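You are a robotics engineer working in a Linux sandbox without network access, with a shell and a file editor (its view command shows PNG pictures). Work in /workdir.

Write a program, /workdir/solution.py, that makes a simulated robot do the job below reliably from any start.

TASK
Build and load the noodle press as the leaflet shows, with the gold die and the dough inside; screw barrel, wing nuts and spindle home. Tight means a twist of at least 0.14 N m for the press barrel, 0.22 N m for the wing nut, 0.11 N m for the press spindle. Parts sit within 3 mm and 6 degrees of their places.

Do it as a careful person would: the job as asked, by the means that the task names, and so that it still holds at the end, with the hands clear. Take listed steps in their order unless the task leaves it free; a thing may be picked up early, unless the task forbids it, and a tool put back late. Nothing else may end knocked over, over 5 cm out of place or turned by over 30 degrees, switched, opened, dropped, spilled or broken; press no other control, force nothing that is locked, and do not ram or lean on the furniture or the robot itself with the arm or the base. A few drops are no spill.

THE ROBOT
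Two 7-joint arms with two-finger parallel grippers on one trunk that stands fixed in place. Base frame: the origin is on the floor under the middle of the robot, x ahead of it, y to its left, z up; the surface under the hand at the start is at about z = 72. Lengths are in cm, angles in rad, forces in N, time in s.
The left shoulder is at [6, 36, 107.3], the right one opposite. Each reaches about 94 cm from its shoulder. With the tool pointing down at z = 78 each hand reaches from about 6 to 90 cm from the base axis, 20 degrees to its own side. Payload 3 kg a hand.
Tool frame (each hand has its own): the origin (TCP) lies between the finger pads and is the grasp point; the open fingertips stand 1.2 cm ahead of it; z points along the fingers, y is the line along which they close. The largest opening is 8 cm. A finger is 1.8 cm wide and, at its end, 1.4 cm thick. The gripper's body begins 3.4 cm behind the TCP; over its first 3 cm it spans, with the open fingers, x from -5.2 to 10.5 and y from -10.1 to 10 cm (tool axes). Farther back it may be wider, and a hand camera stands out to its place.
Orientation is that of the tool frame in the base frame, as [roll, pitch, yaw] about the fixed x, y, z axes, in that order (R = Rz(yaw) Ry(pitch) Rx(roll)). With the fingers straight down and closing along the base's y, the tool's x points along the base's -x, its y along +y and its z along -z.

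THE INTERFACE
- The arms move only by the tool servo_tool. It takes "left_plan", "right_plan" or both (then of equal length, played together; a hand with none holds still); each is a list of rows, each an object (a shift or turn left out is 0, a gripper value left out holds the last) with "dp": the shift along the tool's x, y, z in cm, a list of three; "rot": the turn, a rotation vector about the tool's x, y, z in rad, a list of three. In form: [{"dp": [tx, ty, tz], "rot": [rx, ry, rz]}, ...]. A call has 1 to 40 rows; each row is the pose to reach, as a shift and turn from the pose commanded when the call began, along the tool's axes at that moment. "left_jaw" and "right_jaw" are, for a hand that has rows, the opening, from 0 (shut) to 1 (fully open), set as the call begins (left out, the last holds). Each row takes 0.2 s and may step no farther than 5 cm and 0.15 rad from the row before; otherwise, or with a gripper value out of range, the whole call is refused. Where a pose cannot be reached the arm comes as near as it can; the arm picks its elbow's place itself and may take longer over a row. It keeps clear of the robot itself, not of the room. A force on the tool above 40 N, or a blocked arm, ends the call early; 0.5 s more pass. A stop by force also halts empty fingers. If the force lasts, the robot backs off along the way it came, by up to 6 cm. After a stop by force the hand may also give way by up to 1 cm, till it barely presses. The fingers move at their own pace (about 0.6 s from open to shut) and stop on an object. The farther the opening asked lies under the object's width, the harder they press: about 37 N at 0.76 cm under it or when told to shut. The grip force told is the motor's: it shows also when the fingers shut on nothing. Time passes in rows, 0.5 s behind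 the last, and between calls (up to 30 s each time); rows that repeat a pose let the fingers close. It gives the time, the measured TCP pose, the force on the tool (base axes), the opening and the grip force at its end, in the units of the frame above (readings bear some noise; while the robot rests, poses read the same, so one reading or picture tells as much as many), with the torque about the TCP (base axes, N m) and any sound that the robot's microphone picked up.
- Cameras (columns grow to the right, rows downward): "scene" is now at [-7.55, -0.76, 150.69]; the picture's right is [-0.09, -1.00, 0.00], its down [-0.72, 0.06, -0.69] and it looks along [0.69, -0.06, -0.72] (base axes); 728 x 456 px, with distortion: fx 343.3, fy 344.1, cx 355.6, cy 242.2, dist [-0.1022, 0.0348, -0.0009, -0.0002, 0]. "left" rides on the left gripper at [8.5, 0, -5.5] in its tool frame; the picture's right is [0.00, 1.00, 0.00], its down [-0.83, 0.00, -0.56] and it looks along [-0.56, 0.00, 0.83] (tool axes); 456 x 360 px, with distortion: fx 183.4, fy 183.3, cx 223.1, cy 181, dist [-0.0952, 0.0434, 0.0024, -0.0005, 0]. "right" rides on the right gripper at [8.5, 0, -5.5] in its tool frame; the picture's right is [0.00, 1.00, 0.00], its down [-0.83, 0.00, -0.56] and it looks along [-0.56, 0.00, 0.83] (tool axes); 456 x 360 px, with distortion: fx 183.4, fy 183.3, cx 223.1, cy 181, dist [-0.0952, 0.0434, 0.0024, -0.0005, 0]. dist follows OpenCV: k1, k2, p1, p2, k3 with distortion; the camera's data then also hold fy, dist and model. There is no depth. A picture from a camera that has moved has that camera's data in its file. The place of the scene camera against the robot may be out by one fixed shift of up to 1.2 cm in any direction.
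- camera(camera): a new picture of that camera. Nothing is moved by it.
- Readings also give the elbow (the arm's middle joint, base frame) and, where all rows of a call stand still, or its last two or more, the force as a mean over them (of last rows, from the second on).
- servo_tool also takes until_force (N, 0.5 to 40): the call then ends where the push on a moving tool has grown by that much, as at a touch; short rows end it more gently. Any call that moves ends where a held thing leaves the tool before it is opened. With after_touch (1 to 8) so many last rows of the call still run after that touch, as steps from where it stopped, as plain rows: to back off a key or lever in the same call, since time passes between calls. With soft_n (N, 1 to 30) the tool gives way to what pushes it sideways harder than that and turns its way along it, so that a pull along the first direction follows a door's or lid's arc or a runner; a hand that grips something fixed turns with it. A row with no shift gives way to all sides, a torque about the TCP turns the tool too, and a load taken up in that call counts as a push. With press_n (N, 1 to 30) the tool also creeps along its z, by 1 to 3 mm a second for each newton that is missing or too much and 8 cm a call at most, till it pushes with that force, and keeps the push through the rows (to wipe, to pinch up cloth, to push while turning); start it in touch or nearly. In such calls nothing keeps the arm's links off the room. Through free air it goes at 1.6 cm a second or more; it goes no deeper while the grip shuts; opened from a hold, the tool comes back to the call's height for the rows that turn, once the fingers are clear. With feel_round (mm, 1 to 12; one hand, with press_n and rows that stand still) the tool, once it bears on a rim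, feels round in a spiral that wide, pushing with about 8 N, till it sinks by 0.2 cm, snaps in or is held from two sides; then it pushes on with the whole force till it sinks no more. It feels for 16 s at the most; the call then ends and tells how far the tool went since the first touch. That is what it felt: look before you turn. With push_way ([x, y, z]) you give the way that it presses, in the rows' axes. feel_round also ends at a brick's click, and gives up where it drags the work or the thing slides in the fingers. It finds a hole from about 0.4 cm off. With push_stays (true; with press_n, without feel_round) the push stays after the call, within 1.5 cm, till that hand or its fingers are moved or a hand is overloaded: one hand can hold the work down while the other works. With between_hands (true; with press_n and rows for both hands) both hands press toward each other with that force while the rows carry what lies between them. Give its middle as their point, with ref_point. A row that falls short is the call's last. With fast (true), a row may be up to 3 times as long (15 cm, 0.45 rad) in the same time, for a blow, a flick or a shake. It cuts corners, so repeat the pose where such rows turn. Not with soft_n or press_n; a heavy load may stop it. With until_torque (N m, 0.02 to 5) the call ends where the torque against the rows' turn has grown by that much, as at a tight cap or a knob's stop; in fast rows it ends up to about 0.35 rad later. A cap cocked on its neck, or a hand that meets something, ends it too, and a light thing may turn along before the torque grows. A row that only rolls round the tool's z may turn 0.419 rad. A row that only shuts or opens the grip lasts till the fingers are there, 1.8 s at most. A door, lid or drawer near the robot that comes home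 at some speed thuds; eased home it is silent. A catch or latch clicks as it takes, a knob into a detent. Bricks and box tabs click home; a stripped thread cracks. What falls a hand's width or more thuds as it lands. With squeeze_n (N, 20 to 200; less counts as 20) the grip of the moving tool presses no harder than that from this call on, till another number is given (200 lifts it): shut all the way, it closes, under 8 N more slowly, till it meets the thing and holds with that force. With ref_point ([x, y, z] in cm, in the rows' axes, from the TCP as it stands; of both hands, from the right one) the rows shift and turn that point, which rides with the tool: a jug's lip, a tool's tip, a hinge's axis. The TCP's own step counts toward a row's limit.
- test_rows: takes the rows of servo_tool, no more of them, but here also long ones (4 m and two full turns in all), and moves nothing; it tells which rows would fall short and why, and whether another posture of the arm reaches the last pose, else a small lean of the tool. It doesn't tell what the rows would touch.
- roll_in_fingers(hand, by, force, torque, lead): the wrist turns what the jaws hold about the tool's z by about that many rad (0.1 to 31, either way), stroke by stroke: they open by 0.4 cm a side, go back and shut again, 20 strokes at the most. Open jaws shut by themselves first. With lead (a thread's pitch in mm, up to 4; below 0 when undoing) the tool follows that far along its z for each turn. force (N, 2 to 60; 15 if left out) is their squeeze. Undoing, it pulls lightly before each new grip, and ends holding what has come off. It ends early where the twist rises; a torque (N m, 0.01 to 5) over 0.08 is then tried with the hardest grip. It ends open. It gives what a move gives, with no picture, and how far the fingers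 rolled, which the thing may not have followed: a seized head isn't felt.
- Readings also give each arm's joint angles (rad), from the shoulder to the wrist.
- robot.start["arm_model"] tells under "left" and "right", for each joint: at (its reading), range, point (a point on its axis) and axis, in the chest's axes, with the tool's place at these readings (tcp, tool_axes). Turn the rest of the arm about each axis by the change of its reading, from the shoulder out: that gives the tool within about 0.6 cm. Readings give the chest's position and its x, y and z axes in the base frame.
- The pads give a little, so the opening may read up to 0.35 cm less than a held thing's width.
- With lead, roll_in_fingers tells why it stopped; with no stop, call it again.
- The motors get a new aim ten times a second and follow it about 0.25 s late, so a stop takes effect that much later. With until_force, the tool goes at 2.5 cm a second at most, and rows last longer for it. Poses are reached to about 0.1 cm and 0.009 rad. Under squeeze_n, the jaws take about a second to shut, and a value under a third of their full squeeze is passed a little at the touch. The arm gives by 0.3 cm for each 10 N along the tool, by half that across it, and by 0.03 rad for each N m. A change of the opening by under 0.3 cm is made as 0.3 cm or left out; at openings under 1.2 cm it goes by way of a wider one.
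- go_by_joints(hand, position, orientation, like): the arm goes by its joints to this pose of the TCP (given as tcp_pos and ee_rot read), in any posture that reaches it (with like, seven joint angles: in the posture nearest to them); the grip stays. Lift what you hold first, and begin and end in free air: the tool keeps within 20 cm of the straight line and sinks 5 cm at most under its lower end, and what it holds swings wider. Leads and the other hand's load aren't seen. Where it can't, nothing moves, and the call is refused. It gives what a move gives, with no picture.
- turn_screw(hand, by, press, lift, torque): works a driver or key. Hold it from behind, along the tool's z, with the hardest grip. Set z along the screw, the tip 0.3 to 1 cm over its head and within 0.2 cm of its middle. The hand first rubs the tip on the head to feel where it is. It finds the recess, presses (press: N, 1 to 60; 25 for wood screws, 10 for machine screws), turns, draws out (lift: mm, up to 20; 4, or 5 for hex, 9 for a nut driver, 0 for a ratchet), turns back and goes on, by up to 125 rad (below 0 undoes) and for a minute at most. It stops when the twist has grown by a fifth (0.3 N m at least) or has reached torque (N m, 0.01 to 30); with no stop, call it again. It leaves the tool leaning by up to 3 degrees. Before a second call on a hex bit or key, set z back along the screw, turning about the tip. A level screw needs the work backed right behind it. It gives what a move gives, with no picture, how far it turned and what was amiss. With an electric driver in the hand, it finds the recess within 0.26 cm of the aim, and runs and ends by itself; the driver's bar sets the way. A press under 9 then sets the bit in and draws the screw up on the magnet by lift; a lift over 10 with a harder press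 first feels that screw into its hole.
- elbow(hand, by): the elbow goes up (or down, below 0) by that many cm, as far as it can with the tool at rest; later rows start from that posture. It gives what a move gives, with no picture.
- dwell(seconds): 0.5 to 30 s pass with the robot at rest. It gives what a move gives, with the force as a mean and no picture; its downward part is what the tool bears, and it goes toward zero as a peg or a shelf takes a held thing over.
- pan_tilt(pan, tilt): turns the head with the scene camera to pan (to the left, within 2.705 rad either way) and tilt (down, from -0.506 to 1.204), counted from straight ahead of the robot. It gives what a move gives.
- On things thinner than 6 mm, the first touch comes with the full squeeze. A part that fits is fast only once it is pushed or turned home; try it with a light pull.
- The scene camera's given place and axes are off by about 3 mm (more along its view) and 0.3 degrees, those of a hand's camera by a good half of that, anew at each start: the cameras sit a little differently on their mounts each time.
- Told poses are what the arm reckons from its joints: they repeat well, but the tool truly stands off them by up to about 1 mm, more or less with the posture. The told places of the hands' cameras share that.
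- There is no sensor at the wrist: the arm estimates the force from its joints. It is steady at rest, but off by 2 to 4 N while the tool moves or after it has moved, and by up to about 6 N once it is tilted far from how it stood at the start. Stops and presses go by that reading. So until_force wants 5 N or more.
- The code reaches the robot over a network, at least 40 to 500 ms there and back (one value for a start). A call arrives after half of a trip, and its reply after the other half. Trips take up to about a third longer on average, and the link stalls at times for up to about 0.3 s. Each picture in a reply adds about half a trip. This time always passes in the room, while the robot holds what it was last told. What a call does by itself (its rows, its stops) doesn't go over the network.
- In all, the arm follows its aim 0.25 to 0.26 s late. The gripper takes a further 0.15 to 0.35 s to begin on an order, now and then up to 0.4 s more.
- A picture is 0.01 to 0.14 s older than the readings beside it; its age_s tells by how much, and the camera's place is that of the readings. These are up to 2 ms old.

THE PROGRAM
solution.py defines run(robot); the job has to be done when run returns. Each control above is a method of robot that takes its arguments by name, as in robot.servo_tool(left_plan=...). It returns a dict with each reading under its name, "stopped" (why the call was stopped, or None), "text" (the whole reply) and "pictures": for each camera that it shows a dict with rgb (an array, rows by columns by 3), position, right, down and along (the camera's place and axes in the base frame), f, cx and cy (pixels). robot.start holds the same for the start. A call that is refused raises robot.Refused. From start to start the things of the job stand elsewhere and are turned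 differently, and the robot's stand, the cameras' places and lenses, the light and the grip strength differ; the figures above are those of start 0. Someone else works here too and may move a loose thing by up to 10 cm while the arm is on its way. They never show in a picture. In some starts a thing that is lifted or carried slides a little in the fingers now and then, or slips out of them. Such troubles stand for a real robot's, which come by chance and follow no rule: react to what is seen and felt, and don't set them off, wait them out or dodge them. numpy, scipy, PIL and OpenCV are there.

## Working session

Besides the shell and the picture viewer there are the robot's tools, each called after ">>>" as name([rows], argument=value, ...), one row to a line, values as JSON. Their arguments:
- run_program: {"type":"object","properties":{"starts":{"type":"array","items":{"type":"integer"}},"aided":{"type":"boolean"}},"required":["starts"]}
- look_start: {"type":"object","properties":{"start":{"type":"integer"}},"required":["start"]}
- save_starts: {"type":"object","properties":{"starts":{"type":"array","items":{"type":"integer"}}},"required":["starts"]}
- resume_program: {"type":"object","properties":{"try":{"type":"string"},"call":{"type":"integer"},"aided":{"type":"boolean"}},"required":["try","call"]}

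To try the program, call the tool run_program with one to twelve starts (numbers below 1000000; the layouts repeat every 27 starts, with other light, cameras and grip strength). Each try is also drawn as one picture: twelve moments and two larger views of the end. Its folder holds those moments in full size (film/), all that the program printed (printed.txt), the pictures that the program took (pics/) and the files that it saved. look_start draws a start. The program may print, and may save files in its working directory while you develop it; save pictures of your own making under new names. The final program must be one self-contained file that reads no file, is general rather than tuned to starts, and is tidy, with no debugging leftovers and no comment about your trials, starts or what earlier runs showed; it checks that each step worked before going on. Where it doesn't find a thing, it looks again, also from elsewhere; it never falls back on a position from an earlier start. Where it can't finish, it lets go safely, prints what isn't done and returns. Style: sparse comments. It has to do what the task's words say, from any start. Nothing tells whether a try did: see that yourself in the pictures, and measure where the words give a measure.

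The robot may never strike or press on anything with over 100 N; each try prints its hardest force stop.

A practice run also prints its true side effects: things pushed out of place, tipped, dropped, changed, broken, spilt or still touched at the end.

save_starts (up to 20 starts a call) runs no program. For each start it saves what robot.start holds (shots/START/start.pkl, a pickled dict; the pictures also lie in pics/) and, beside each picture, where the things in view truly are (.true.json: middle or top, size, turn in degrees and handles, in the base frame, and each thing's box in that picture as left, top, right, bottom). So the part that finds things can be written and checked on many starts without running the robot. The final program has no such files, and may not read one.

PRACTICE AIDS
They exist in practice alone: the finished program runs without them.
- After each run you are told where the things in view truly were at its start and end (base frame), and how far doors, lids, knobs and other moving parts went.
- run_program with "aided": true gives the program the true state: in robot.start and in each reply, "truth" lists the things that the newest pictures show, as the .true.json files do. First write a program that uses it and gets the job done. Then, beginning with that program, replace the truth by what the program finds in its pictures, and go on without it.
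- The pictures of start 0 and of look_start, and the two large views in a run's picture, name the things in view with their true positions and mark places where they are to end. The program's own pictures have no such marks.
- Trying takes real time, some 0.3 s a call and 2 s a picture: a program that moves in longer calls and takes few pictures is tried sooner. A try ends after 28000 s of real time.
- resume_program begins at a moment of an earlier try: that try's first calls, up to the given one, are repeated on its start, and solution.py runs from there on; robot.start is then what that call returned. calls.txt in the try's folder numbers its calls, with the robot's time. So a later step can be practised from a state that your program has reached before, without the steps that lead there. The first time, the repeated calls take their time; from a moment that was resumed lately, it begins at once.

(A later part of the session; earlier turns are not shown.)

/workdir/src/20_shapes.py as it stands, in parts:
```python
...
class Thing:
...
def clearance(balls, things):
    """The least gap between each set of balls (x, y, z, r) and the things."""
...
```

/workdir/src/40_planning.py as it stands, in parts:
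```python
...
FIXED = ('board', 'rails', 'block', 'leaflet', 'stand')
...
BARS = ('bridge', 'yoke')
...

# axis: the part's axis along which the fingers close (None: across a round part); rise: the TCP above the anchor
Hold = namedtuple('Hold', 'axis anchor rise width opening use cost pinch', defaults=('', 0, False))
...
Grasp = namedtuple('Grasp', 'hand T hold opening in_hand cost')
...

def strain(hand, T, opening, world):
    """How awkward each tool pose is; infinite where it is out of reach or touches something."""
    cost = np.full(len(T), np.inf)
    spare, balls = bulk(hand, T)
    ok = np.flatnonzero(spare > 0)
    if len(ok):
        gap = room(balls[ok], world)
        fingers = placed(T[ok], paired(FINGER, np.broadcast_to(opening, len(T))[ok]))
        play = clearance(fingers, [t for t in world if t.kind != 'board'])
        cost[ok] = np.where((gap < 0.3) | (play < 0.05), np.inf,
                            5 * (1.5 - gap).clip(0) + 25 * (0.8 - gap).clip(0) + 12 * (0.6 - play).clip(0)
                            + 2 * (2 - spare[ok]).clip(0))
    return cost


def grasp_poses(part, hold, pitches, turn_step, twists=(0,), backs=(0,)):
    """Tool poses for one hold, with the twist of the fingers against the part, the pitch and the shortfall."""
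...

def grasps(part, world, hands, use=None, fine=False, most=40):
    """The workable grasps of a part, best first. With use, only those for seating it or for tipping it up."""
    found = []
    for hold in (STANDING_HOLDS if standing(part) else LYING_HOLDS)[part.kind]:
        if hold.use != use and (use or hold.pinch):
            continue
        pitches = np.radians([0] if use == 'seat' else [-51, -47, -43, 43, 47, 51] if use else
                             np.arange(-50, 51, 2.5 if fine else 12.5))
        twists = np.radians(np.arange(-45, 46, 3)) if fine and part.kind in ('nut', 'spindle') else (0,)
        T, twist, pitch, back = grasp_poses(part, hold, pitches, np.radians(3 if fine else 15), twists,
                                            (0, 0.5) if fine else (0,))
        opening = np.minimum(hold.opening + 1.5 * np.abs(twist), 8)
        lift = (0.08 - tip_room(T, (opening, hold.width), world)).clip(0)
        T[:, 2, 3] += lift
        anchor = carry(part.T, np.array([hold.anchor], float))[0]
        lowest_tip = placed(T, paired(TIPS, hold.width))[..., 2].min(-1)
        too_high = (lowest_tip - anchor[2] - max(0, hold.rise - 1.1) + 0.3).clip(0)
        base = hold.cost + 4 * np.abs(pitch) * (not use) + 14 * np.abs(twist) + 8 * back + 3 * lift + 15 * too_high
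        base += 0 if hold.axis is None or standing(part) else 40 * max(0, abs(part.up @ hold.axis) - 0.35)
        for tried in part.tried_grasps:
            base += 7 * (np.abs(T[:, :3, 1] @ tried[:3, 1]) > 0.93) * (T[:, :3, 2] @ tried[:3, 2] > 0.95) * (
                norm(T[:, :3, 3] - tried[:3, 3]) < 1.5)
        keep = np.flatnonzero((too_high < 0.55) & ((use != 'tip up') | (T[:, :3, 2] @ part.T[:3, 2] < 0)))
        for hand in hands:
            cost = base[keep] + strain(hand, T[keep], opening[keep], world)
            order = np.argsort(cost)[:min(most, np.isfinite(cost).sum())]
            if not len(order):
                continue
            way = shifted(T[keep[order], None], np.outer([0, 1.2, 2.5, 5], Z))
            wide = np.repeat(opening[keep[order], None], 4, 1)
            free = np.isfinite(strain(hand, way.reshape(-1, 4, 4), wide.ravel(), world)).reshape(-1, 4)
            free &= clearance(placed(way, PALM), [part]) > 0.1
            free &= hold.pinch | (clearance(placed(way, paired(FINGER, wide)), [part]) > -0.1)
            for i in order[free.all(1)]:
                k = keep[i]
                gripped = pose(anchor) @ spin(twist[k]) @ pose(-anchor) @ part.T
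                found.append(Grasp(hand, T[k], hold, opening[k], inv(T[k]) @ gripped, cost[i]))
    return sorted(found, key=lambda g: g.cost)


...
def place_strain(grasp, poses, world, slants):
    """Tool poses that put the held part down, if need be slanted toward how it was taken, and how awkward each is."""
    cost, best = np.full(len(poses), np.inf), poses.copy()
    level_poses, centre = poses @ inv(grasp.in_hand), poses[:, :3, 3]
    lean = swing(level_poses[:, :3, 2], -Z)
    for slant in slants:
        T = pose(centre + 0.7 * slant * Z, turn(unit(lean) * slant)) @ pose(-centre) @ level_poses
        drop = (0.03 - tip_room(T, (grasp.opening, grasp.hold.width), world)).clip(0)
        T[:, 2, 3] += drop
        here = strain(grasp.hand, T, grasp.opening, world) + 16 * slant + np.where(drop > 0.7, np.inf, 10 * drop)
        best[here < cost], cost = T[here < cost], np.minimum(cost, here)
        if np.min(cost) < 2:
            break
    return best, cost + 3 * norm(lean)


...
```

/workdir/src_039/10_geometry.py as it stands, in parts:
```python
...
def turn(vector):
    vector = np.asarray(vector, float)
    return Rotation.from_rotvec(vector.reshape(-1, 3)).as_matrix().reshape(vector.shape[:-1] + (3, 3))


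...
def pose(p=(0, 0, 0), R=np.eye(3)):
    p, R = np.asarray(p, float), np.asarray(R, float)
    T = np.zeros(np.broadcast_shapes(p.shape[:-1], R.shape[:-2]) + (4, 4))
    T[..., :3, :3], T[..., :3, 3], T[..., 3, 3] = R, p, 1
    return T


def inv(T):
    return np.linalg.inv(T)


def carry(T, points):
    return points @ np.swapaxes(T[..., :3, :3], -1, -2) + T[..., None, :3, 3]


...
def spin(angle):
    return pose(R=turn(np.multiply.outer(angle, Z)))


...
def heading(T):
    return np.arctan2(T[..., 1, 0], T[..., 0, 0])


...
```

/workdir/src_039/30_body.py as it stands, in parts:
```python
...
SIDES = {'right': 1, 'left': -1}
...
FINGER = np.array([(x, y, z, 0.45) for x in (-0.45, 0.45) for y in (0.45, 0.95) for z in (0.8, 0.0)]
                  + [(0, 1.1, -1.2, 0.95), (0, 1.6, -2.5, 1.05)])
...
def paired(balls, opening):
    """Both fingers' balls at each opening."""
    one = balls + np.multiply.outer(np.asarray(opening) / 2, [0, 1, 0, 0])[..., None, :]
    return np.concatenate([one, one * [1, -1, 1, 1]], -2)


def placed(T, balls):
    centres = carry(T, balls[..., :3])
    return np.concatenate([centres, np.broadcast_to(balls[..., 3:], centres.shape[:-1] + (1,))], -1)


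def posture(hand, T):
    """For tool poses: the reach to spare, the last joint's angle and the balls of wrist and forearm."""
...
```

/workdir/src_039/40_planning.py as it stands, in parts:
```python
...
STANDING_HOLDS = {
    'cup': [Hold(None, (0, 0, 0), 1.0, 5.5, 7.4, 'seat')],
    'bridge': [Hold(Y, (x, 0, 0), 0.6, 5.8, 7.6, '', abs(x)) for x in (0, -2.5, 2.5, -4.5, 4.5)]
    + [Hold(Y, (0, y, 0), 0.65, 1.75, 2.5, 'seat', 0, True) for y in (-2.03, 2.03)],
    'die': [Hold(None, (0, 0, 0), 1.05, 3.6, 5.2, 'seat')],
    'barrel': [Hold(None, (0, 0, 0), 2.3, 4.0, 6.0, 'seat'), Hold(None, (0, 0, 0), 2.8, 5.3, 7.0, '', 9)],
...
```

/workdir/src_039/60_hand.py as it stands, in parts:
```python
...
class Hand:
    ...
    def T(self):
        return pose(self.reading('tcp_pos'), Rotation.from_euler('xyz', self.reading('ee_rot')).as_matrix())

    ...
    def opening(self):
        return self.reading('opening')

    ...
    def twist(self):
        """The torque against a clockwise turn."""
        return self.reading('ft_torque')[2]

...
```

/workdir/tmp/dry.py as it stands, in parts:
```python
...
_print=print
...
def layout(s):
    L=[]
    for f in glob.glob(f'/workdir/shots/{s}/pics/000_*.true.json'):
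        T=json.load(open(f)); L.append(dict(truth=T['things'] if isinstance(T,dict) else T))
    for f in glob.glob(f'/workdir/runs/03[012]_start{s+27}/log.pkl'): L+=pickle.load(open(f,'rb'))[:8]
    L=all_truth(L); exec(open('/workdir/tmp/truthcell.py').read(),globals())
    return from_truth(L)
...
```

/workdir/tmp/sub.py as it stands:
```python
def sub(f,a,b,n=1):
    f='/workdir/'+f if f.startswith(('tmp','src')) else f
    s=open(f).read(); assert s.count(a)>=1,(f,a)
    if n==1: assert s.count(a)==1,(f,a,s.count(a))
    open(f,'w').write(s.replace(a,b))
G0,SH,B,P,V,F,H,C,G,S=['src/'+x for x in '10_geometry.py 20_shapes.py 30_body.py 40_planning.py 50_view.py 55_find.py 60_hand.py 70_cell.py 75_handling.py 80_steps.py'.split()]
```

```bash
cd /workdir && grep -h "move nut\|!! nut\|!! prep" runs/039_start*/log.txt | cut -c1-170 | head -90
```

```text
  81 #37 v12 move nut 24.69 [89.03  6.33 72.82] t90 left hold((0, 0, -0.25), 1.56, '') [62.99  1.92 74.2 ]
 609 #342 v72 move nut 15.42 [62.62  0.9  73.42] t90 right hold((0, 0, 0.75), 3.7, 'tip up') [60.15  0.84 74.76]
 632 #355 v74 move nut 0.00 [60.21  0.87 73.65] t0 right hold((0, 0, 0), 3.8, 'seat') False
 747 #403 v78 move nut 21.55 [ 75.76 -18.42  73.42] t90 right hold((0, 0, -0.25), 1.56, '') [ 61.55 -26.73  74.15]
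 774 #415 v80 move nut 15.86 [ 61.79 -26.26  73.42] t90 right hold((0, 0, 0.75), 3.7, 'tip up') [ 61.48 -26.73  74.76]
 797 #428 v82 move nut 0.00 [ 61.58 -26.61  73.65] t0 right hold((0, 0, 0), 3.8, 'seat') False
!! preparation: there is no way to take the nut
!! preparation: there is no way to take the nut
!! preparation: there is no way to take the nut
!! preparation: there is no way to take the nut
!! preparation: there is no way to take the nut
!! preparation: there is no way to take the nut
!! preparation: there is no way to take the nut
 686 #266 v62 move nut 7.92 [64.32  5.4  73.42] t90 right hold((0, 0, 0.75), 3.7, 'tip up') [62.4  10.12 73.92]
 714 #279 v64 move nut 16.62 [61.66 10.04 73.42] t90 left hold((0, 0, 0.75), 3.7, 'tip up') [64.99  4.1  74.76]
 739 #292 v66 move nut 0.00 [65.16  4.12 73.65] t0 left hold((0, 0, 0), 3.8, 'seat') False
!! nut: there is no way to take the nut
!! nut: there is no way to take the nut
!! nut: there is no way to take the nut
 930 #370 v84 move nut 9.61 [ 58.98 -36.38  72.7 ] t123 right hold((0, 0, 0.75), 3.7, 'tip up') [ 61.66 -32.23  74.27]
 958 #383 v86 move nut 13.58 [ 61.92 -31.9   73.42] t90 right hold((0, 0, 0.75), 3.7, 'tip up') [ 66.33 -21.67  74.75]
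 984 #396 v88 move nut 0.00 [ 66.62 -21.77  73.65] t0 right hold((0, 0, 0), 3.8, 'seat') False
 544 #257 v47 move nut 2.07 [69.3  11.91 73.42] t90 left hold((0, 0, -0.25), 1.56, '') [63.18 12.99 73.92]
 579 #272 v49 move nut 11.82 [62.91 12.95 73.42] t90 right hold((0, 0, 0.75), 3.7, 'tip up') [62.62 12.53 74.75]
 605 #285 v51 move nut 0.00 [62.7  12.63 73.65] t0 right hold((0, 0, 0), 3.8, 'seat') False
 744 #342 v55 move nut 12.12 [ 82.21 -19.69  73.42] t90 right hold((0, 0, -0.25), 1.56, '') [ 61.71 -19.17  73.95]
 784 #357 v57 move nut 15.26 [ 61.78 -18.99  73.42] t90 left hold((0, 0, 0.75), 3.7, 'tip up') [ 61.21 -18.73  74.76]
 818 #372 v59 move nut 0.00 [ 61.47 -18.91  73.65] t0 right hold((0, 0, 0), 3.8, 'seat') False
 660 #342 v56 move nut 19.45 [69.48  6.98 73.42] t90 right hold((0, 0, 0.75), 3.7, 'tip up') [60.2   8.87 74.76]
!! nut: the fingers did not close on the nut as planned
!! nut: there is no way to take the nut
!! nut: there is no way to take the nut
!! nut: there is no way to take the nut
!! nut: there is no way to take the nut
!! nut: there is no way to take the nut
!! nut: there is no way to take the nut
 549 #289 v67 move nut 9.63 [ 72.04 -21.07  73.42] t90 right hold((0, 0, -0.25), 1.56, '') [ 63.13 -19.77  74.18]
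 587 #305 v69 move nut 14.27 [ 62.95 -19.3   73.42] t90 left hold((0, 0, 0.75), 3.7, 'tip up') [ 61.28 -16.29  74.76]
 619 #319 v71 move nut 0.00 [ 61.35 -16.55  73.65] t0 right hold((0, 0, 0), 3.8, 'seat') False
 743 #369 v75 move nut 5.16 [ 76.91 -32.59  73.42] t90 right hold((0, 0, -0.25), 1.56, '') [ 72.08 -32.94  73.92]
 771 #381 v77 move nut 15.76 [ 72.05 -32.65  73.42] t90 right hold((0, 0, 0.75), 3.7, 'tip up') [ 71.69 -33.16  74.76]
 798 #394 v79 move nut 0.00 [ 71.74 -32.99  73.65] t0 right hold((0, 0, 0), 3.8, 'seat') False
  81 #38 v12 move nut 21.56 [ 86.59 -11.29  73.42] t90 right hold((0, 0, 0.75), 3.7, 'tip up') [ 68.88 -32.53  74.2 ]
!! preparation: the nut slipped in the fingers
!! preparation: there is no way to take the nut
!! preparation: there is no way to take the nut
 685 #313 v81 move nut 22.08 [89.84 12.37 73.1 ] t94 left hold((0, 0, 0.75), 3.7, 'tip up') [78.41 19.48 74.5 ]
 707 #325 v83 move nut 17.30 [78.95 18.61 73.42] t90 left hold((0, 0, 0.75), 3.7, 'tip up') [63.79  1.22 74.76]
!! nut: the nut slipped in the fingers
!! nut: there is no way to take the nut
!! nut: there is no way to take the nut
 853 #390 v108 move nut 28.51 [74.68  8.86 73.77] t77 left hold((0, 0, 0.75), 3.7, 'tip up') [61.17  5.2  75.31]
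!! nut: the fingers did not close on the nut as planned
 875 #399 v110 move nut 18.32 [76.12  9.19 73.62] t83 left hold((0, 0, -0.25), 1.56, '') [62.26  6.94 74.11]
 923 #418 v114 move nut 14.54 [61.16  7.18 73.42] t90 right hold((0, 0, 0.75), 3.7, 'tip up') [61.17  7.22 74.76]
 956 #433 v116 move nut 0.00 [61.37  7.24 73.65] t0 left hold((0, 0, 0), 3.8, 'seat') False
!! nut: the nut was not found
!! nut: the nut was not found
!! nut: the nut was not found
!! nut: the nut was not found
!! nut: the nut was not found
!! nut: the nut was not found
!! nut: the nut was not found
  89 #42 v14 move nut 23.62 [87.4  -9.23 73.42] t90 right hold((0, 0, -0.25), 1.56, '') [ 61.47 -22.75  74.2 ]
 501 #271 v61 move nut 2.42 [62.02 -4.94 73.42] t90 right hold((0, 0, -0.25), 1.56, '') [61.89 -5.68 73.92]
 533 #285 v63 move nut 12.31 [61.64 -5.82 73.42] t90 left hold((0, 0, 0.75), 3.7, 'tip up') [61.47 -5.35 74.75]
 556 #298 v65 move nut 0.00 [61.49 -5.51 73.65] t0 left hold((0, 0, 0), 3.8, 'seat') False
 666 #343 v69 move nut 17.83 [ 61.96 -22.99  73.42] t90 right hold((0, 0, 0.75), 3.7, 'tip up') [ 61.4  -23.72  74.76]
 691 #356 v71 move nut 0.00 [ 61.41 -23.66  73.65] t0 right hold((0, 0, 0), 3.8, 'seat') False
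!! preparation: the fingers did not close on the spindle as planned
!! preparation: the arm was stopped: stopped in row 8 (right hand): the force on the tool passed its limit at 40 N (the readings are from after the stop); the commanded p
 716 #334 v67 move nut 5.22 [64.69  7.88 73.42] t90 right hold((0, 0, -0.25), 1.56, '') [62.09 15.91 74.08]
 750 #347 v69 move nut 12.65 [61.82 15.91 73.42] t90 left hold((0, 0, 0.75), 3.7, 'tip up') [61.56 16.24 74.75]
 783 #361 v71 move nut 0.00 [61.88 16.02 73.65] t0 right hold((0, 0, 0), 3.8, 'seat') False
 911 #412 v75 move nut 7.88 [ 62.71 -15.37  73.42] t90 right hold((0, 0, 0.75), 3.7, 'tip up') [ 61.29 -22.    73.92]
 936 #424 v77 move nut 16.15 [ 60.62 -21.94  73.42] t90 right hold((0, 0, 0.75), 3.7, 'tip up') [ 61.52 -22.38  74.76]
 962 #437 v79 move nut 0.00 [ 61.74 -22.23  73.65] t0 right hold((0, 0, 0), 3.8, 'seat') False
 467 #255 v45 move nut 4.32 [63.8   6.35 73.42] t90 right hold((0, 0, -0.25), 1.56, '') [61.73  5.93 73.92]
 497 #268 v47 move nut 14.64 [61.84  5.74 73.42] t90 right hold((0, 0, 0.75), 3.7, 'tip up') [61.22  5.79 74.76]
!! nut: the nut slipped in the fingers
 516 #280 v50 move nut 14.81 [60.81  4.85 73.42] t90 right hold((0, 0, 0.75), 3.7, 'tip up') [59.91  5.74 74.76]
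 545 #294 v52 move nut 0.00 [59.93  5.89 73.65] t0 left hold((0, 0, 0), 3.8, 'seat') False
 679 #347 v57 move nut 15.61 [ 73.22 -15.89  73.42] t90 right hold((0, 0, 0.75), 3.7, 'tip up') [66.41 -4.36 74.76]
!! nut: the nut slipped in the fingers
!! nut: there is no way to take the nut
!! nut: there is no way to take the nut
!! nut: the nut was not found
!! nut: the nut was not found
!! nut: the nut was not found
!! nut: the nut was not found
```

```bash
cd /workdir && grep -H " lost " runs/03[3-9]_start*/log.txt | sed 's/runs\///; s/\/log.txt:/ /; s/\[np.float.*//' | cut -c1-130
```

```text
035_start6  275 #120 v28 lost dough 0.85 [ 64.7  -38.89  73.6 ] t0 ERR [0.1  0.01 0.  ] t0 
036_start17  518 #246 v52 lost nut 0.48 [ 61.92 -21.29  73.42] t90 ERR [ 0.02 -0.19  0.12] t123 y-128 
036_start17 1105 #562 v193 lost nut 0.86 [ 60.65 -21.5   73.42] t90 ERR [-0.05 -0.1   0.02] t90 y-139 
036_start17 1684 #845 v283 lost nut 0.45 [ 62.9  -25.09  73.42] t90 ERR [-0.6   0.01  0.12] t123 y-118 
036_start33  149 #67 v18 lost die 1.04 [69.65 11.68 73.1 ] t0 ERR [-0.15 -0.02  0.  ] t0 
036_start33  189 #92 v23 lost die 1.01 [69.78 -1.79 73.1 ] t0 ERR [-0.02  0.11  0.  ] t0 
036_start33  507 #274 v59 lost nut 0.85 [61.82  5.03 73.42] t90 ERR [-0.08  0.13  0.02] t90 y50 
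036_start4  599 #318 v64 lost dough 0.95 [ 72.96 -31.64  74.2 ] t0 ERR [-0.14 -0.04  0.  ] t0 
036_start4  615 #332 v69 lost dough 0.94 [ 72.95 -31.64  74.2 ] t0 ERR [-0.15 -0.04  0.  ] t0 
036_start4  631 #346 v74 lost dough 0.94 [ 72.83 -31.66  74.2 ] t0 ERR [-0.17 -0.06  0.  ] t0 
036_start4  689 #378 v87 lost dough 0.94 [ 72.72 -31.64  74.2 ] t0 ERR [-0.18 -0.04  0.  ] t0 
036_start4  704 #392 v92 lost dough 0.94 [ 72.66 -31.63  74.2 ] t0 ERR [-0.14 -0.03  0.  ] t0 
036_start4  757 #424 v105 lost dough 0.96 [ 72.56 -31.68  74.2 ] t0 ERR [-0.14 -0.08  0.  ] t0 
039_start1  390 #203 v37 lost dough 0.72 [ 56.12 -14.25  73.6 ] t0 ERR [0.02 0.05 0.  ] t0 
039_start1  414 #223 v42 lost dough 0.72 [ 56.21 -14.18  73.6 ] t0 ERR [0.01 0.12 0.  ] t0 
039_start16  147 #63 v17 lost bridge 1.06 [61.86 -4.94 73.37] t0 y-89.9 ERR [-0.04 -0.04 -0.03] t0 y-90 
039_start16  257 #112 v28 lost barrel 0.81 [ 80.3  -39.23  75.5 ] t0 ERR [0.1  0.17 0.  ] t0 
039_start16  479 #240 v38 lost dough 0.87 [ 69.01 -19.12  74.2 ] t0 ERR [0.11 0.08 0.  ] t0 
039_start17   98 #47 v13 lost cup 1.03 [ 63.9  -30.94  74.4 ] t0 ERR [-0.1  -0.04  0.  ] t0 
039_start17  160 #77 v20 lost bridge 1.01 [65.62 -0.66 74.15] t5 y-123.0 ERR [-0.08  0.14 -0.05] t5 y57 
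039_start17  398 #205 v41 lost dough 0.03 [77.01 -9.44 79.18] t6 ERR [16.21  6.46  4.98] t0 [0, np.float64(0.02834082724897702), n
039_start17  990 #486 v89 lost spindle 0.38 [ 82.37 -34.07  76.01] t2 ERR [-0.03 -0.07  0.11] t0 y117 [0, np.float64(0.37782620217
039_start19   95 #45 v13 lost nut 0.48 [ 87.55 -11.72  73.65] t0 ERR [-0.55 -0.02  0.65] t153 y91 
039_start19  622 #289 v75 lost yoke 1.02 [72.82 18.55 74.17] t0 y-90.0 ERR [-0.08  0.15 -0.23] t0 y-90 
039_start19  724 #333 v84 lost nut 0.72 [74.61  8.71 73.68] t79 ERR [-0.09  0.01  0.08] t77 y18 
039_start25  510 #276 v48 lost nut 0.79 [60.84  4.86 73.42] t90 ERR [0.04 0.06 0.02] t90 y28 
039_start25  695 #355 v58 lost nut 0.00 [0]
039_start33  775 #366 v61 lost spindle 0.48 [ 74.53 -30.24  74.53] t90 ERR [ 0.33 -0.34  0.53] t74 y-171 
039_start8  307 #132 v33 lost barrel 0.89 [ 60.24 -24.76  75.5 ] t0 ERR [0.04 0.14 0.  ] t0 
039_start8 1769 #635 v160 lost yoke 0.12 [84.9  19.83 74.22] t0 y-107.6 ERR [-4.1  -1.97  1.62] t180 y101 
039_start8 1884 #685 v174 lost yoke 0.43 [82.7  -5.29 75.16] t95 y-117.6 ERR [-1.9  -1.29  1.96] t180 y63 
```

```bash
cd /workdir && export OMP_NUM_THREADS=1 OPENBLAS_NUM_THREADS=1; cat tmp/data.py | head -30; (timeout 500 python3 tmp/findtest.py 27 28 29 30 31 32 > tmp/f1.txt 2>&1 & timeout 500 python3 tmp/findtest.py 33 34 35 36 37 38 > tmp/f2.txt 2>&1; wait); cat tmp/f1.txt tmp/f2.txt
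```

```text
exec(open('/workdir/tmp/lib.py').read())
def load(start,run='032'):
    L=pickle.load(open(f'/workdir/runs/{run}_start{start}/log.pkl','rb'))
    for e in L: e['pic']['rgb']=cv2.imdecode(e['pic']['png'],1)
    return L
def all_truth(L):
    seen=[]
    for e in L:
        for t in e['truth']:
            if (t['name'] in NAMES or 'leaflet' in t['name']) and not any(o['name']==t['name'] and (t['name']!='wing nut' or np.allclose(o['centre'],t['centre'],atol=1)) for o in seen): seen.append(t)
    return seen
def sheet(ims,cols,path='/workdir/tmp/v.png'):
    h=max(i.shape[0] for i in ims); w=max(i.shape[1] for i in ims)
    rows=-(-len(ims)//cols); S=np.zeros((rows*h,cols*w,3),np.uint8)
    for k,i in enumerate(ims): S[k//cols*h:k//cols*h+i.shape[0],k%cols*w:k%cols*w+i.shape[1]]=i
    cv2.imwrite(path,S[...,::-1])

def views_of(L):
    lens={h:Lens() for h in SIDES}
    V=[View(e['pic'],e['T'],e['opening'],lens[e['hand']]) for e in L]
    for h in SIDES: calibrate([v for v in V[:8] if v.lens is lens[h]])
    return V,lens
def crop(v,things,centre=None,half=None,size=300,draw=True,col=(255,0,255),world=None):
    t=things[0]
    c=v.project((t.p if centre is None else centre)[None])[0]
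    if half is None: half=np.abs(v.project(carry(t.T,t.shape.corners))-c).max()*1.25+3
    k=size/2/half
    M=np.array([[-k,0,size/2+k*c[0]],[0,-k,size/2+k*c[1]]])
    im=cv2.warpAffine(v.picture['rgb'],M,(size,size),flags=cv2.INTER_CUBIC)
    if draw:
27 leaf 0.2/0 die 0.30/0 s0.84>0.26 spin 0.28/1 s0.57>0.01 ribb 0.19/0 s1.06>0.26 barr 0.22/1 s0.75>0.26 doug 0.22/0 s0.75>-0.10 nut 0.20/4 s0.68 nut 0.20/3 s0.50>0.37 t59
28 leaf 0.2/0 die 0.04/0 s1.07>0.22 spin 0.07/1 s0.58>0.10 ribb 0.04/0 s1.08>0.34 barr 0.24/6 s0.65>0.34 doug 0.13/0 s0.80>-0.10 nut 0.04/2 s0.68 nut 0.21/2 s0.49>0.25 t69
29 leaf 0.7/0 !!die 44.95/3 s0.17>0.10 !!spin 0.28/24 s0.50>0.10 !!ribb 22.74/0 s0.34>0.27 barr 0.12/0 s0.85>0.18 doug 0.11/4 s0.87>-0.09 nut 0.24/1 s0.72 nut 0.29/4 s0.58>0.33 t59
30 leaf 0.5/1 die 0.08/0 s1.04>0.09 spin 0.05/0 s0.63>0.24 ribb 0.07/0 s1.07>0.36 barr 0.14/1 s0.71>0.18 doug 0.11/0 s0.51>-0.06 nut 0.04/3 s0.72 nut 0.07/3 s0.71>0.11 t51
31 leaf 0.5/0 die 0.16/0 s1.01 spin 0.19/0 s0.52>0.07 ribb 0.14/0 s1.11>0.36 !!barr 0.46/8 s0.63>0.26 doug 0.17/0 s0.98>-0.11 nut 0.10/2 s0.67 nut 0.13/2 s0.47>0.36 t52
32 leaf 0.1/0 !!yoke 0.16/11 s1.11 die 0.20/0 s0.62>0.32 spin 0.23/1 s0.50>0.14 ribb 0.08/0 s1.03>0.44 barr 0.10/0 s0.84>0.37 doug 0.10/0 s0.96>-0.06 nut 0.16/6 s0.73 nut 0.15/4 s0.71>0.35 t63
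33 leaf 0.3/1 die 0.14/0 s1.00>0.24 spin 0.18/1 s0.46>0.14 ribb 0.12/0 s1.05>0.41 barr 0.08/0 s0.86>0.23 doug 0.13/0 s0.81>-0.02 nut 0.10/2 s0.71 nut 0.15/4 s0.66>0.09 t59
34 leaf 0.3/1 die 0.13/0 s1.02>0.31 spin 0.12/2 s0.46>0.15 ribb 0.11/0 s1.09>0.32 barr 0.17/0 s0.82>0.19 doug 0.17/0 s0.92>-0.08 nut 0.17/2 s0.61 nut 0.20/4 s0.57>0.36 t67
35 leaf 1.0/1 !!yoke 0.12/11 s1.09 die 0.16/0 s1.00>0.19 spin 0.04/1 s0.51>0.05 ribb 0.17/0 s1.04>0.35 barr 0.07/0 s0.93>0.13 doug 0.04/0 s0.63>-0.08 nut 0.08/2 s0.78 nut 0.09/1 s0.70>0.07 t55
36 leaf 0.5/0 !!yoke 0.23/9 s1.07 die 0.15/0 s1.04>0.36 spin 0.10/0 s0.52>0.13 ribb 0.16/0 s0.68>0.35 barr 0.28/5 s0.64>0.23 doug 0.08/0 s0.88>-0.06 nut 0.16/2 s0.72 nut 0.18/4 s0.70>0.28 t49
37 leaf 1.1/0 die 0.10/0 s0.99>0.34 spin 0.14/2 s0.57>-0.03 ribb 0.12/0 s0.74>0.35 barr 0.29/4 s0.65>0.33 doug 0.14/0 s0.98>-0.09 nut 0.14/2 s0.74 nut 0.25/0 s0.48>0.27 t38
38 leaf 0.4/0 die 0.14/0 s0.85>0.30 spin 0.10/1 s0.46>0.14 ribb 0.06/0 s0.99>0.32 barr 0.20/6 s0.70>0.22 doug 0.11/2 s0.86>-0.02 nut 0.10/1 s0.75 nut 0.25/2 s0.67>0.20 t59
```

```bash
cd /workdir && cat > tmp/e1.py <<'EOF'
exec(open('/workdir/tmp/sub.py').read())
# swept fingers
sub(P,'''def strain(hand, T, opening, world):
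    """How awkward each tool pose is; infinite where it is out of reach or touches something."""''',
'''def strain(hand, T, opening, world, shut=None):
    """How awkward each tool pose is; infinite where it is out of reach or touches something, open or while shutting."""''')
sub(P,'''        fingers = placed(T[ok], paired(FINGER, np.broadcast_to(opening, len(T))[ok]))
        play = clearance(fingers, [t for t in world if t.kind != 'board'])
''','''        wide = np.broadcast_to(opening, len(T))[ok]
        fingers = [paired(FINGER, o) for o in ([wide] if shut is None else np.linspace(wide, shut, 3))]
        play = clearance(placed(T[ok], np.concatenate(fingers, -2)), [t for t in world if t.kind != 'board'])
''')
sub(P,"cost = base[keep] + strain(hand, T[keep], opening[keep], world)","cost = base[keep] + strain(hand, T[keep], opening[keep], world, hold.width)")
sub(P,"here = strain(grasp.hand, T, grasp.opening, world) +","here = strain(grasp.hand, T, grasp.opening, world, grasp.hold.width) +")
# twisted grasps on bars
sub(P,'''        twists = np.radians(np.arange(-45, 46, 3)) if fine and part.kind in ('nut', 'spindle') else (0,)
''','''        twists = np.radians(TWISTS.get(part.kind, 0) * np.linspace(-1, 1, 31)) if fine and part.kind in TWISTS else (0,)
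''')
sub(P,'''# axis: the part's axis''','''# how far the closing fingers may turn a part that they cannot meet squarely, in degrees
TWISTS = {'nut': 45, 'spindle': 45, 'yoke': 36, 'bridge': 24}

# axis: the part's axis''')
sub(P,'TWISTS.get(part.kind, 0) * np','TWISTS[part.kind] * np')
sub(P,'''        opening = np.minimum(hold.opening + 1.5 * np.abs(twist), 8)
''','''        opening = np.minimum(hold.opening + (3 if part.kind in BARS else 1.5) * np.abs(twist), 8)
''')
sub(P,'''                found.append(Grasp(hand, T[k], hold, opening[k], inv(T[k]) @ gripped, cost[i]))
''','''                if not twist[k] or part.kind not in BARS or lies_free(Thing(part.kind, gripped), world):
                    found.append(Grasp(hand, T[k], hold, opening[k], inv(T[k]) @ gripped, cost[i]))
''')
sub(P,'''def grasps(part, world''','''def lies_free(part, world):
    hull = carry(part.T, part.shape.hull)
    return clearance(np.c_[hull, np.zeros(len(hull))], [t for t in world if t.kind != 'board']) > -0.2


def grasps(part, world''')
EOF
python3 tmp/e1.py; cat tmp/lib.py; cat > tmp/t8.py <<'EOF'
import sys,time
sys.argv,ARGS=sys.argv[:1],sys.argv[1:]
__name__='x'
exec(open('/workdir/tmp/dry.py').read())
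np.set_printoptions(precision=2,suppress=True,linewidth=200)
W=layout(8); y=[t for t in W if t.kind=='yoke'][0]; _print(y.T)
for t in W: _print(t.kind,t.p,np.degrees(heading(t.T)).round())
for name,world in (('all',[t for t in W if t is not y]),('fixed',[t for t in W if t.kind in FIXED[:4]])):
    t0=time.time(); G=grasps(y,world,SIDES,fine=True); _print(name,len(G),time.time()-t0)
    for g in G[:6]: _print(g.hand,round(g.cost,1),g.hold.anchor,g.T[:3,3],'z',g.T[:3,2],'y',g.T[:3,1],g.opening,posture(g.hand,g.T)[0])
EOF
python3 tmp/t8.py
```

```text
import glob,json,sys,pickle
for _f in sorted(glob.glob('/workdir/src/[0-8]*.py')):
    exec(compile(open(_f).read(),_f,'exec'))
NAMES={'press bridge':'bridge','round-hole die':'die','ribbon die':'ribbon die','noodle cup':'cup','noodle dough roll':'dough','piston':'piston','press yoke':'yoke','press barrel':'barrel','wing nut':'nut','press spindle':'spindle','press stand':'stand','noodle press kit board':'board'}
def truth_of(s):
    out=[]
    for f in glob.glob(f'/workdir/shots/{s}/pics/000_*.true.json'):
        T=json.load(open(f)); T=T['things'] if isinstance(T,dict) else T
        for t in T:
            if t['name'] in NAMES and not any(o['name']==t['name'] and np.allclose(o['centre'],t['centre'],atol=0.3) for o in out): out.append(t)
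    return out
def from_truth(L,y0=None):
    st=[t for t in L if t['name']=='noodle press kit board']
    y0=st[0]['centre'][1] if st else -3.0 if y0 is None else y0
    q=spin(-np.pi/2)[:3,:3]
    W=[Thing('board',pose([73,y0,72.6],q)),Thing('rails',pose([78,y0+21.5,72.6],q)),Thing('block',pose([82.5,y0-26,72.6],q))]
    if not any(t['name']=='press stand' for t in L): W.append(Thing('stand',pose([77.5,y0,72.6],q)))
    for t in L:
        if 'leaflet' in t['name']: W.append(Thing('leaflet',pose([*t['centre'][:2],72],turn(Z*np.radians(t['yaw'])))@pose([0,-9.65,0])))
        k=NAMES.get(t['name'])
        if k in (None,'board') or 'yaw' not in t: continue
        c=np.array(t['centre'],float); yaw=np.radians(t['yaw']); tl=np.radians(t['tilt'])
        if k in (None,'board'): continue
        R=turn(Z*yaw)
        if k=='stand': c[2]=72.6
        elif t['tilt']>45:
            R=R@turn(X*tl)
            if k=='nut' and t['tilt']==90 and t['foot_top_z'][1]-t['foot_top_z'][0]>2.5: R=R@turn(Z*0.35)
        elif t['tilt']>0:
            if k in('yoke','bridge'): R=R@turn(Y*tl) if t['tilt']<10 or k=='bridge' and 0 else R@turn(X*tl)
            else:
                d=np.array([(c[0]-73)/15,(c[1]-y0)/32]); o=np.zeros(3); i=np.abs(d).argmax(); o[i]=np.sign(d[i])
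                R=turn(np.cross(Z,o)*tl)@R
        W.append(Thing(k,pose(c,R)))
    return W
[[ 0.1  -0.99  0.01 89.7 ]
 [ 0.98  0.1   0.14 13.7 ]
 [-0.14  0.    0.99 72.9 ]
 [ 0.    0.    0.    1.  ]]
board [73.   2.  72.6] -90.0
rails [78.  23.5 72.6] -90.0
block [ 82.5 -24.   72.6] -90.0
bridge [82.  23.5 74.6] -90.0
die [73.2 21.8 73.1] 156.0
cup [ 70.  -26.5  74.4] 54.0
dough [ 85.  -35.5  73.6] -170.0
piston [ 62.4 -12.1  74.1] -114.0
yoke [89.7 13.7 72.9] 84.0
barrel [ 61.  -24.6  75.5] -76.0
nut [69.6  1.1 73.4] -90.0
nut [ 74.6 -15.8  73.4] -3.0
spindle [ 85.4 -14.9  74.5] -117.0
ribbon die [64.  27.  73.1] -90.0
stand [77.5  2.  72.6] -90.0
leaflet [98.32 10.48 72.  ] -97.0
all 0 0.3350830078125
fixed 2 0.2777853012084961
left 34.4 (2.5, 0, 0) [89.72 16.71 74.19] z [ 0.37 -0.64 -0.68] y [-0.87 -0.5   0.  ] 6.4849555921538755 0.06034987692885352
left 41.1 (2.5, 0, 0) [89.72 16.71 74.17] z [ 0.38 -0.66 -0.64] y [-0.87 -0.5   0.  ] 6.4849555921538755 0.13457330960089564
```

```bash
cd /workdir && grep -h "yoke" runs/039_start8/log.txt | head -12 | cut -c1-150; cat >> tmp/t8.py <<'EOF'
y.T=pose([89.7,13.7,72.9])@spin(np.radians(84))@pose(R=turn(X*np.radians(8)))
for hold in STANDING_HOLDS['yoke']:
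    T,tw,pi,bk=grasp_poses(y,hold,np.radians(np.arange(-50,51,2.5)),1,np.radians(np.arange(-45,46,5)))
    sp=posture('left',T)[0]
    _print(hold.anchor,[ (int(round(np.degrees(t))),round(sp[tw==t].max(),1),int(np.degrees(pi[tw==t][sp[tw==t].argmax()]))) for t in np.unique(tw)[9:]])
EOF
python3 tmp/t8.py | tail -7 | sed 's/np.float64//g'
```

```text
  24 #18 v7 survey yoke 1.01 [89.68 13.74 72.76] t8 y-95.8 ERR [-0.02  0.04 -0.14] t8 y84
== yoke at call 219
 499 #222 v48 drag yoke 1.01 [89.77 13.68 73.02] t9 y-95.9 ERR [-0.03 -0.02  0.12] t8 y84
 512 #224 v48 hook yoke -0.23 [3.0, 0.8, 0.9]
 516 #225 v48 hooked yoke -0.90 [10.4, -1.8, 6.7]
 525 #230 v50 closely yoke 1.05 [89.51 14.31 72.58] t0 y-89.7 ERR [-0.09  0.01 -0.02] t0 y90
 538 #233 v51 drag yoke 1.04 [89.54 14.32 72.62] t0 y-89.7 ERR [-0.06  0.02  0.02] t0 y90
 549 #235 v51 hook yoke -0.13 [2.5, -0.3, -0.1]
 554 #236 v51 hooked yoke -0.61 [12.8, -0.1, 7.6]
 563 #242 v53 closely yoke 0.96 [89.43 14.47 72.6 ] t0 y-89.5 ERR [-0.07 -0.03  0.  ] t0 y91
 575 #245 v54 drag yoke 0.94 [89.39 14.46 72.52] t8 y-89.7 ERR [-0.11 -0.04 -0.08] t0 y91
 584 #247 v54 hook yoke -0.10 [1.2, 0.3, 1.2]
(0, 0, 0) [(0, (-9.1), 32), (5, (-8.0), 42), (10, (-6.8), 50), (15, (-5.6), 50), (20, (-4.5), 50), (25, (-3.4), 50), (30, (-2.4), 50), (35, (-1.6), 50), (40, (-0.8), 50), (45, (-0.2), 50)]
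(-2.5, 0, 0) [(0, (-9.2), 35), (5, (-8.0), 47), (10, (-6.8), 50), (15, (-5.6), 50), (20, (-4.5), 50), (25, (-3.5), 50), (30, (-2.5), 50), (35, (-1.7), 50), (40, (-1.0), 50), (45, (-0.4), 50)]
(2.5, 0, 0) [(0, (-9.0), 27), (5, (-8.1), 40), (10, (-6.9), 50), (15, (-5.7), 50), (20, (-4.5), 50), (25, (-3.4), 50), (30, (-2.4), 50), (35, (-1.5), 50), (40, (-0.7), 50), (45, (-0.1), 50)]
(-5, 0, 0) [(0, (-9.3), 40), (5, (-8.1), 50), (10, (-6.9), 50), (15, (-5.7), 50), (20, (-4.6), 50), (25, (-3.6), 50), (30, (-2.7), 50), (35, (-1.9), 50), (40, (-1.3), 50), (45, (-0.7), 50)]
(5, 0, 0) [(0, (-9.0), 20), (5, (-8.1), 35), (10, (-7.0), 47), (15, (-5.8), 50), (20, (-4.6), 50), (25, (-3.5), 50), (30, (-2.5), 50), (35, (-1.5), 50), (40, (-0.7), 50), (45, (-0.0), 50)]
(-7, 0, 0) [(0, (-9.4), 42), (5, (-8.2), 50), (10, (-7.0), 50), (15, (-5.9), 50), (20, (-4.8), 50), (25, (-3.8), 50), (30, (-2.9), 50), (35, (-2.2), 50), (40, (-1.5), 50), (45, (-1.0), 50)]
(7, 0, 0) [(0, (-9.0), 17), (5, (-8.2), 32), (10, (-7.2), 45), (15, (-5.9), 50), (20, (-4.7), 50), (25, (-3.6), 50), (30, (-2.6), 50), (35, (-1.6), 50), (40, (-0.7), 50), (45, (-0.0), 50)]
```

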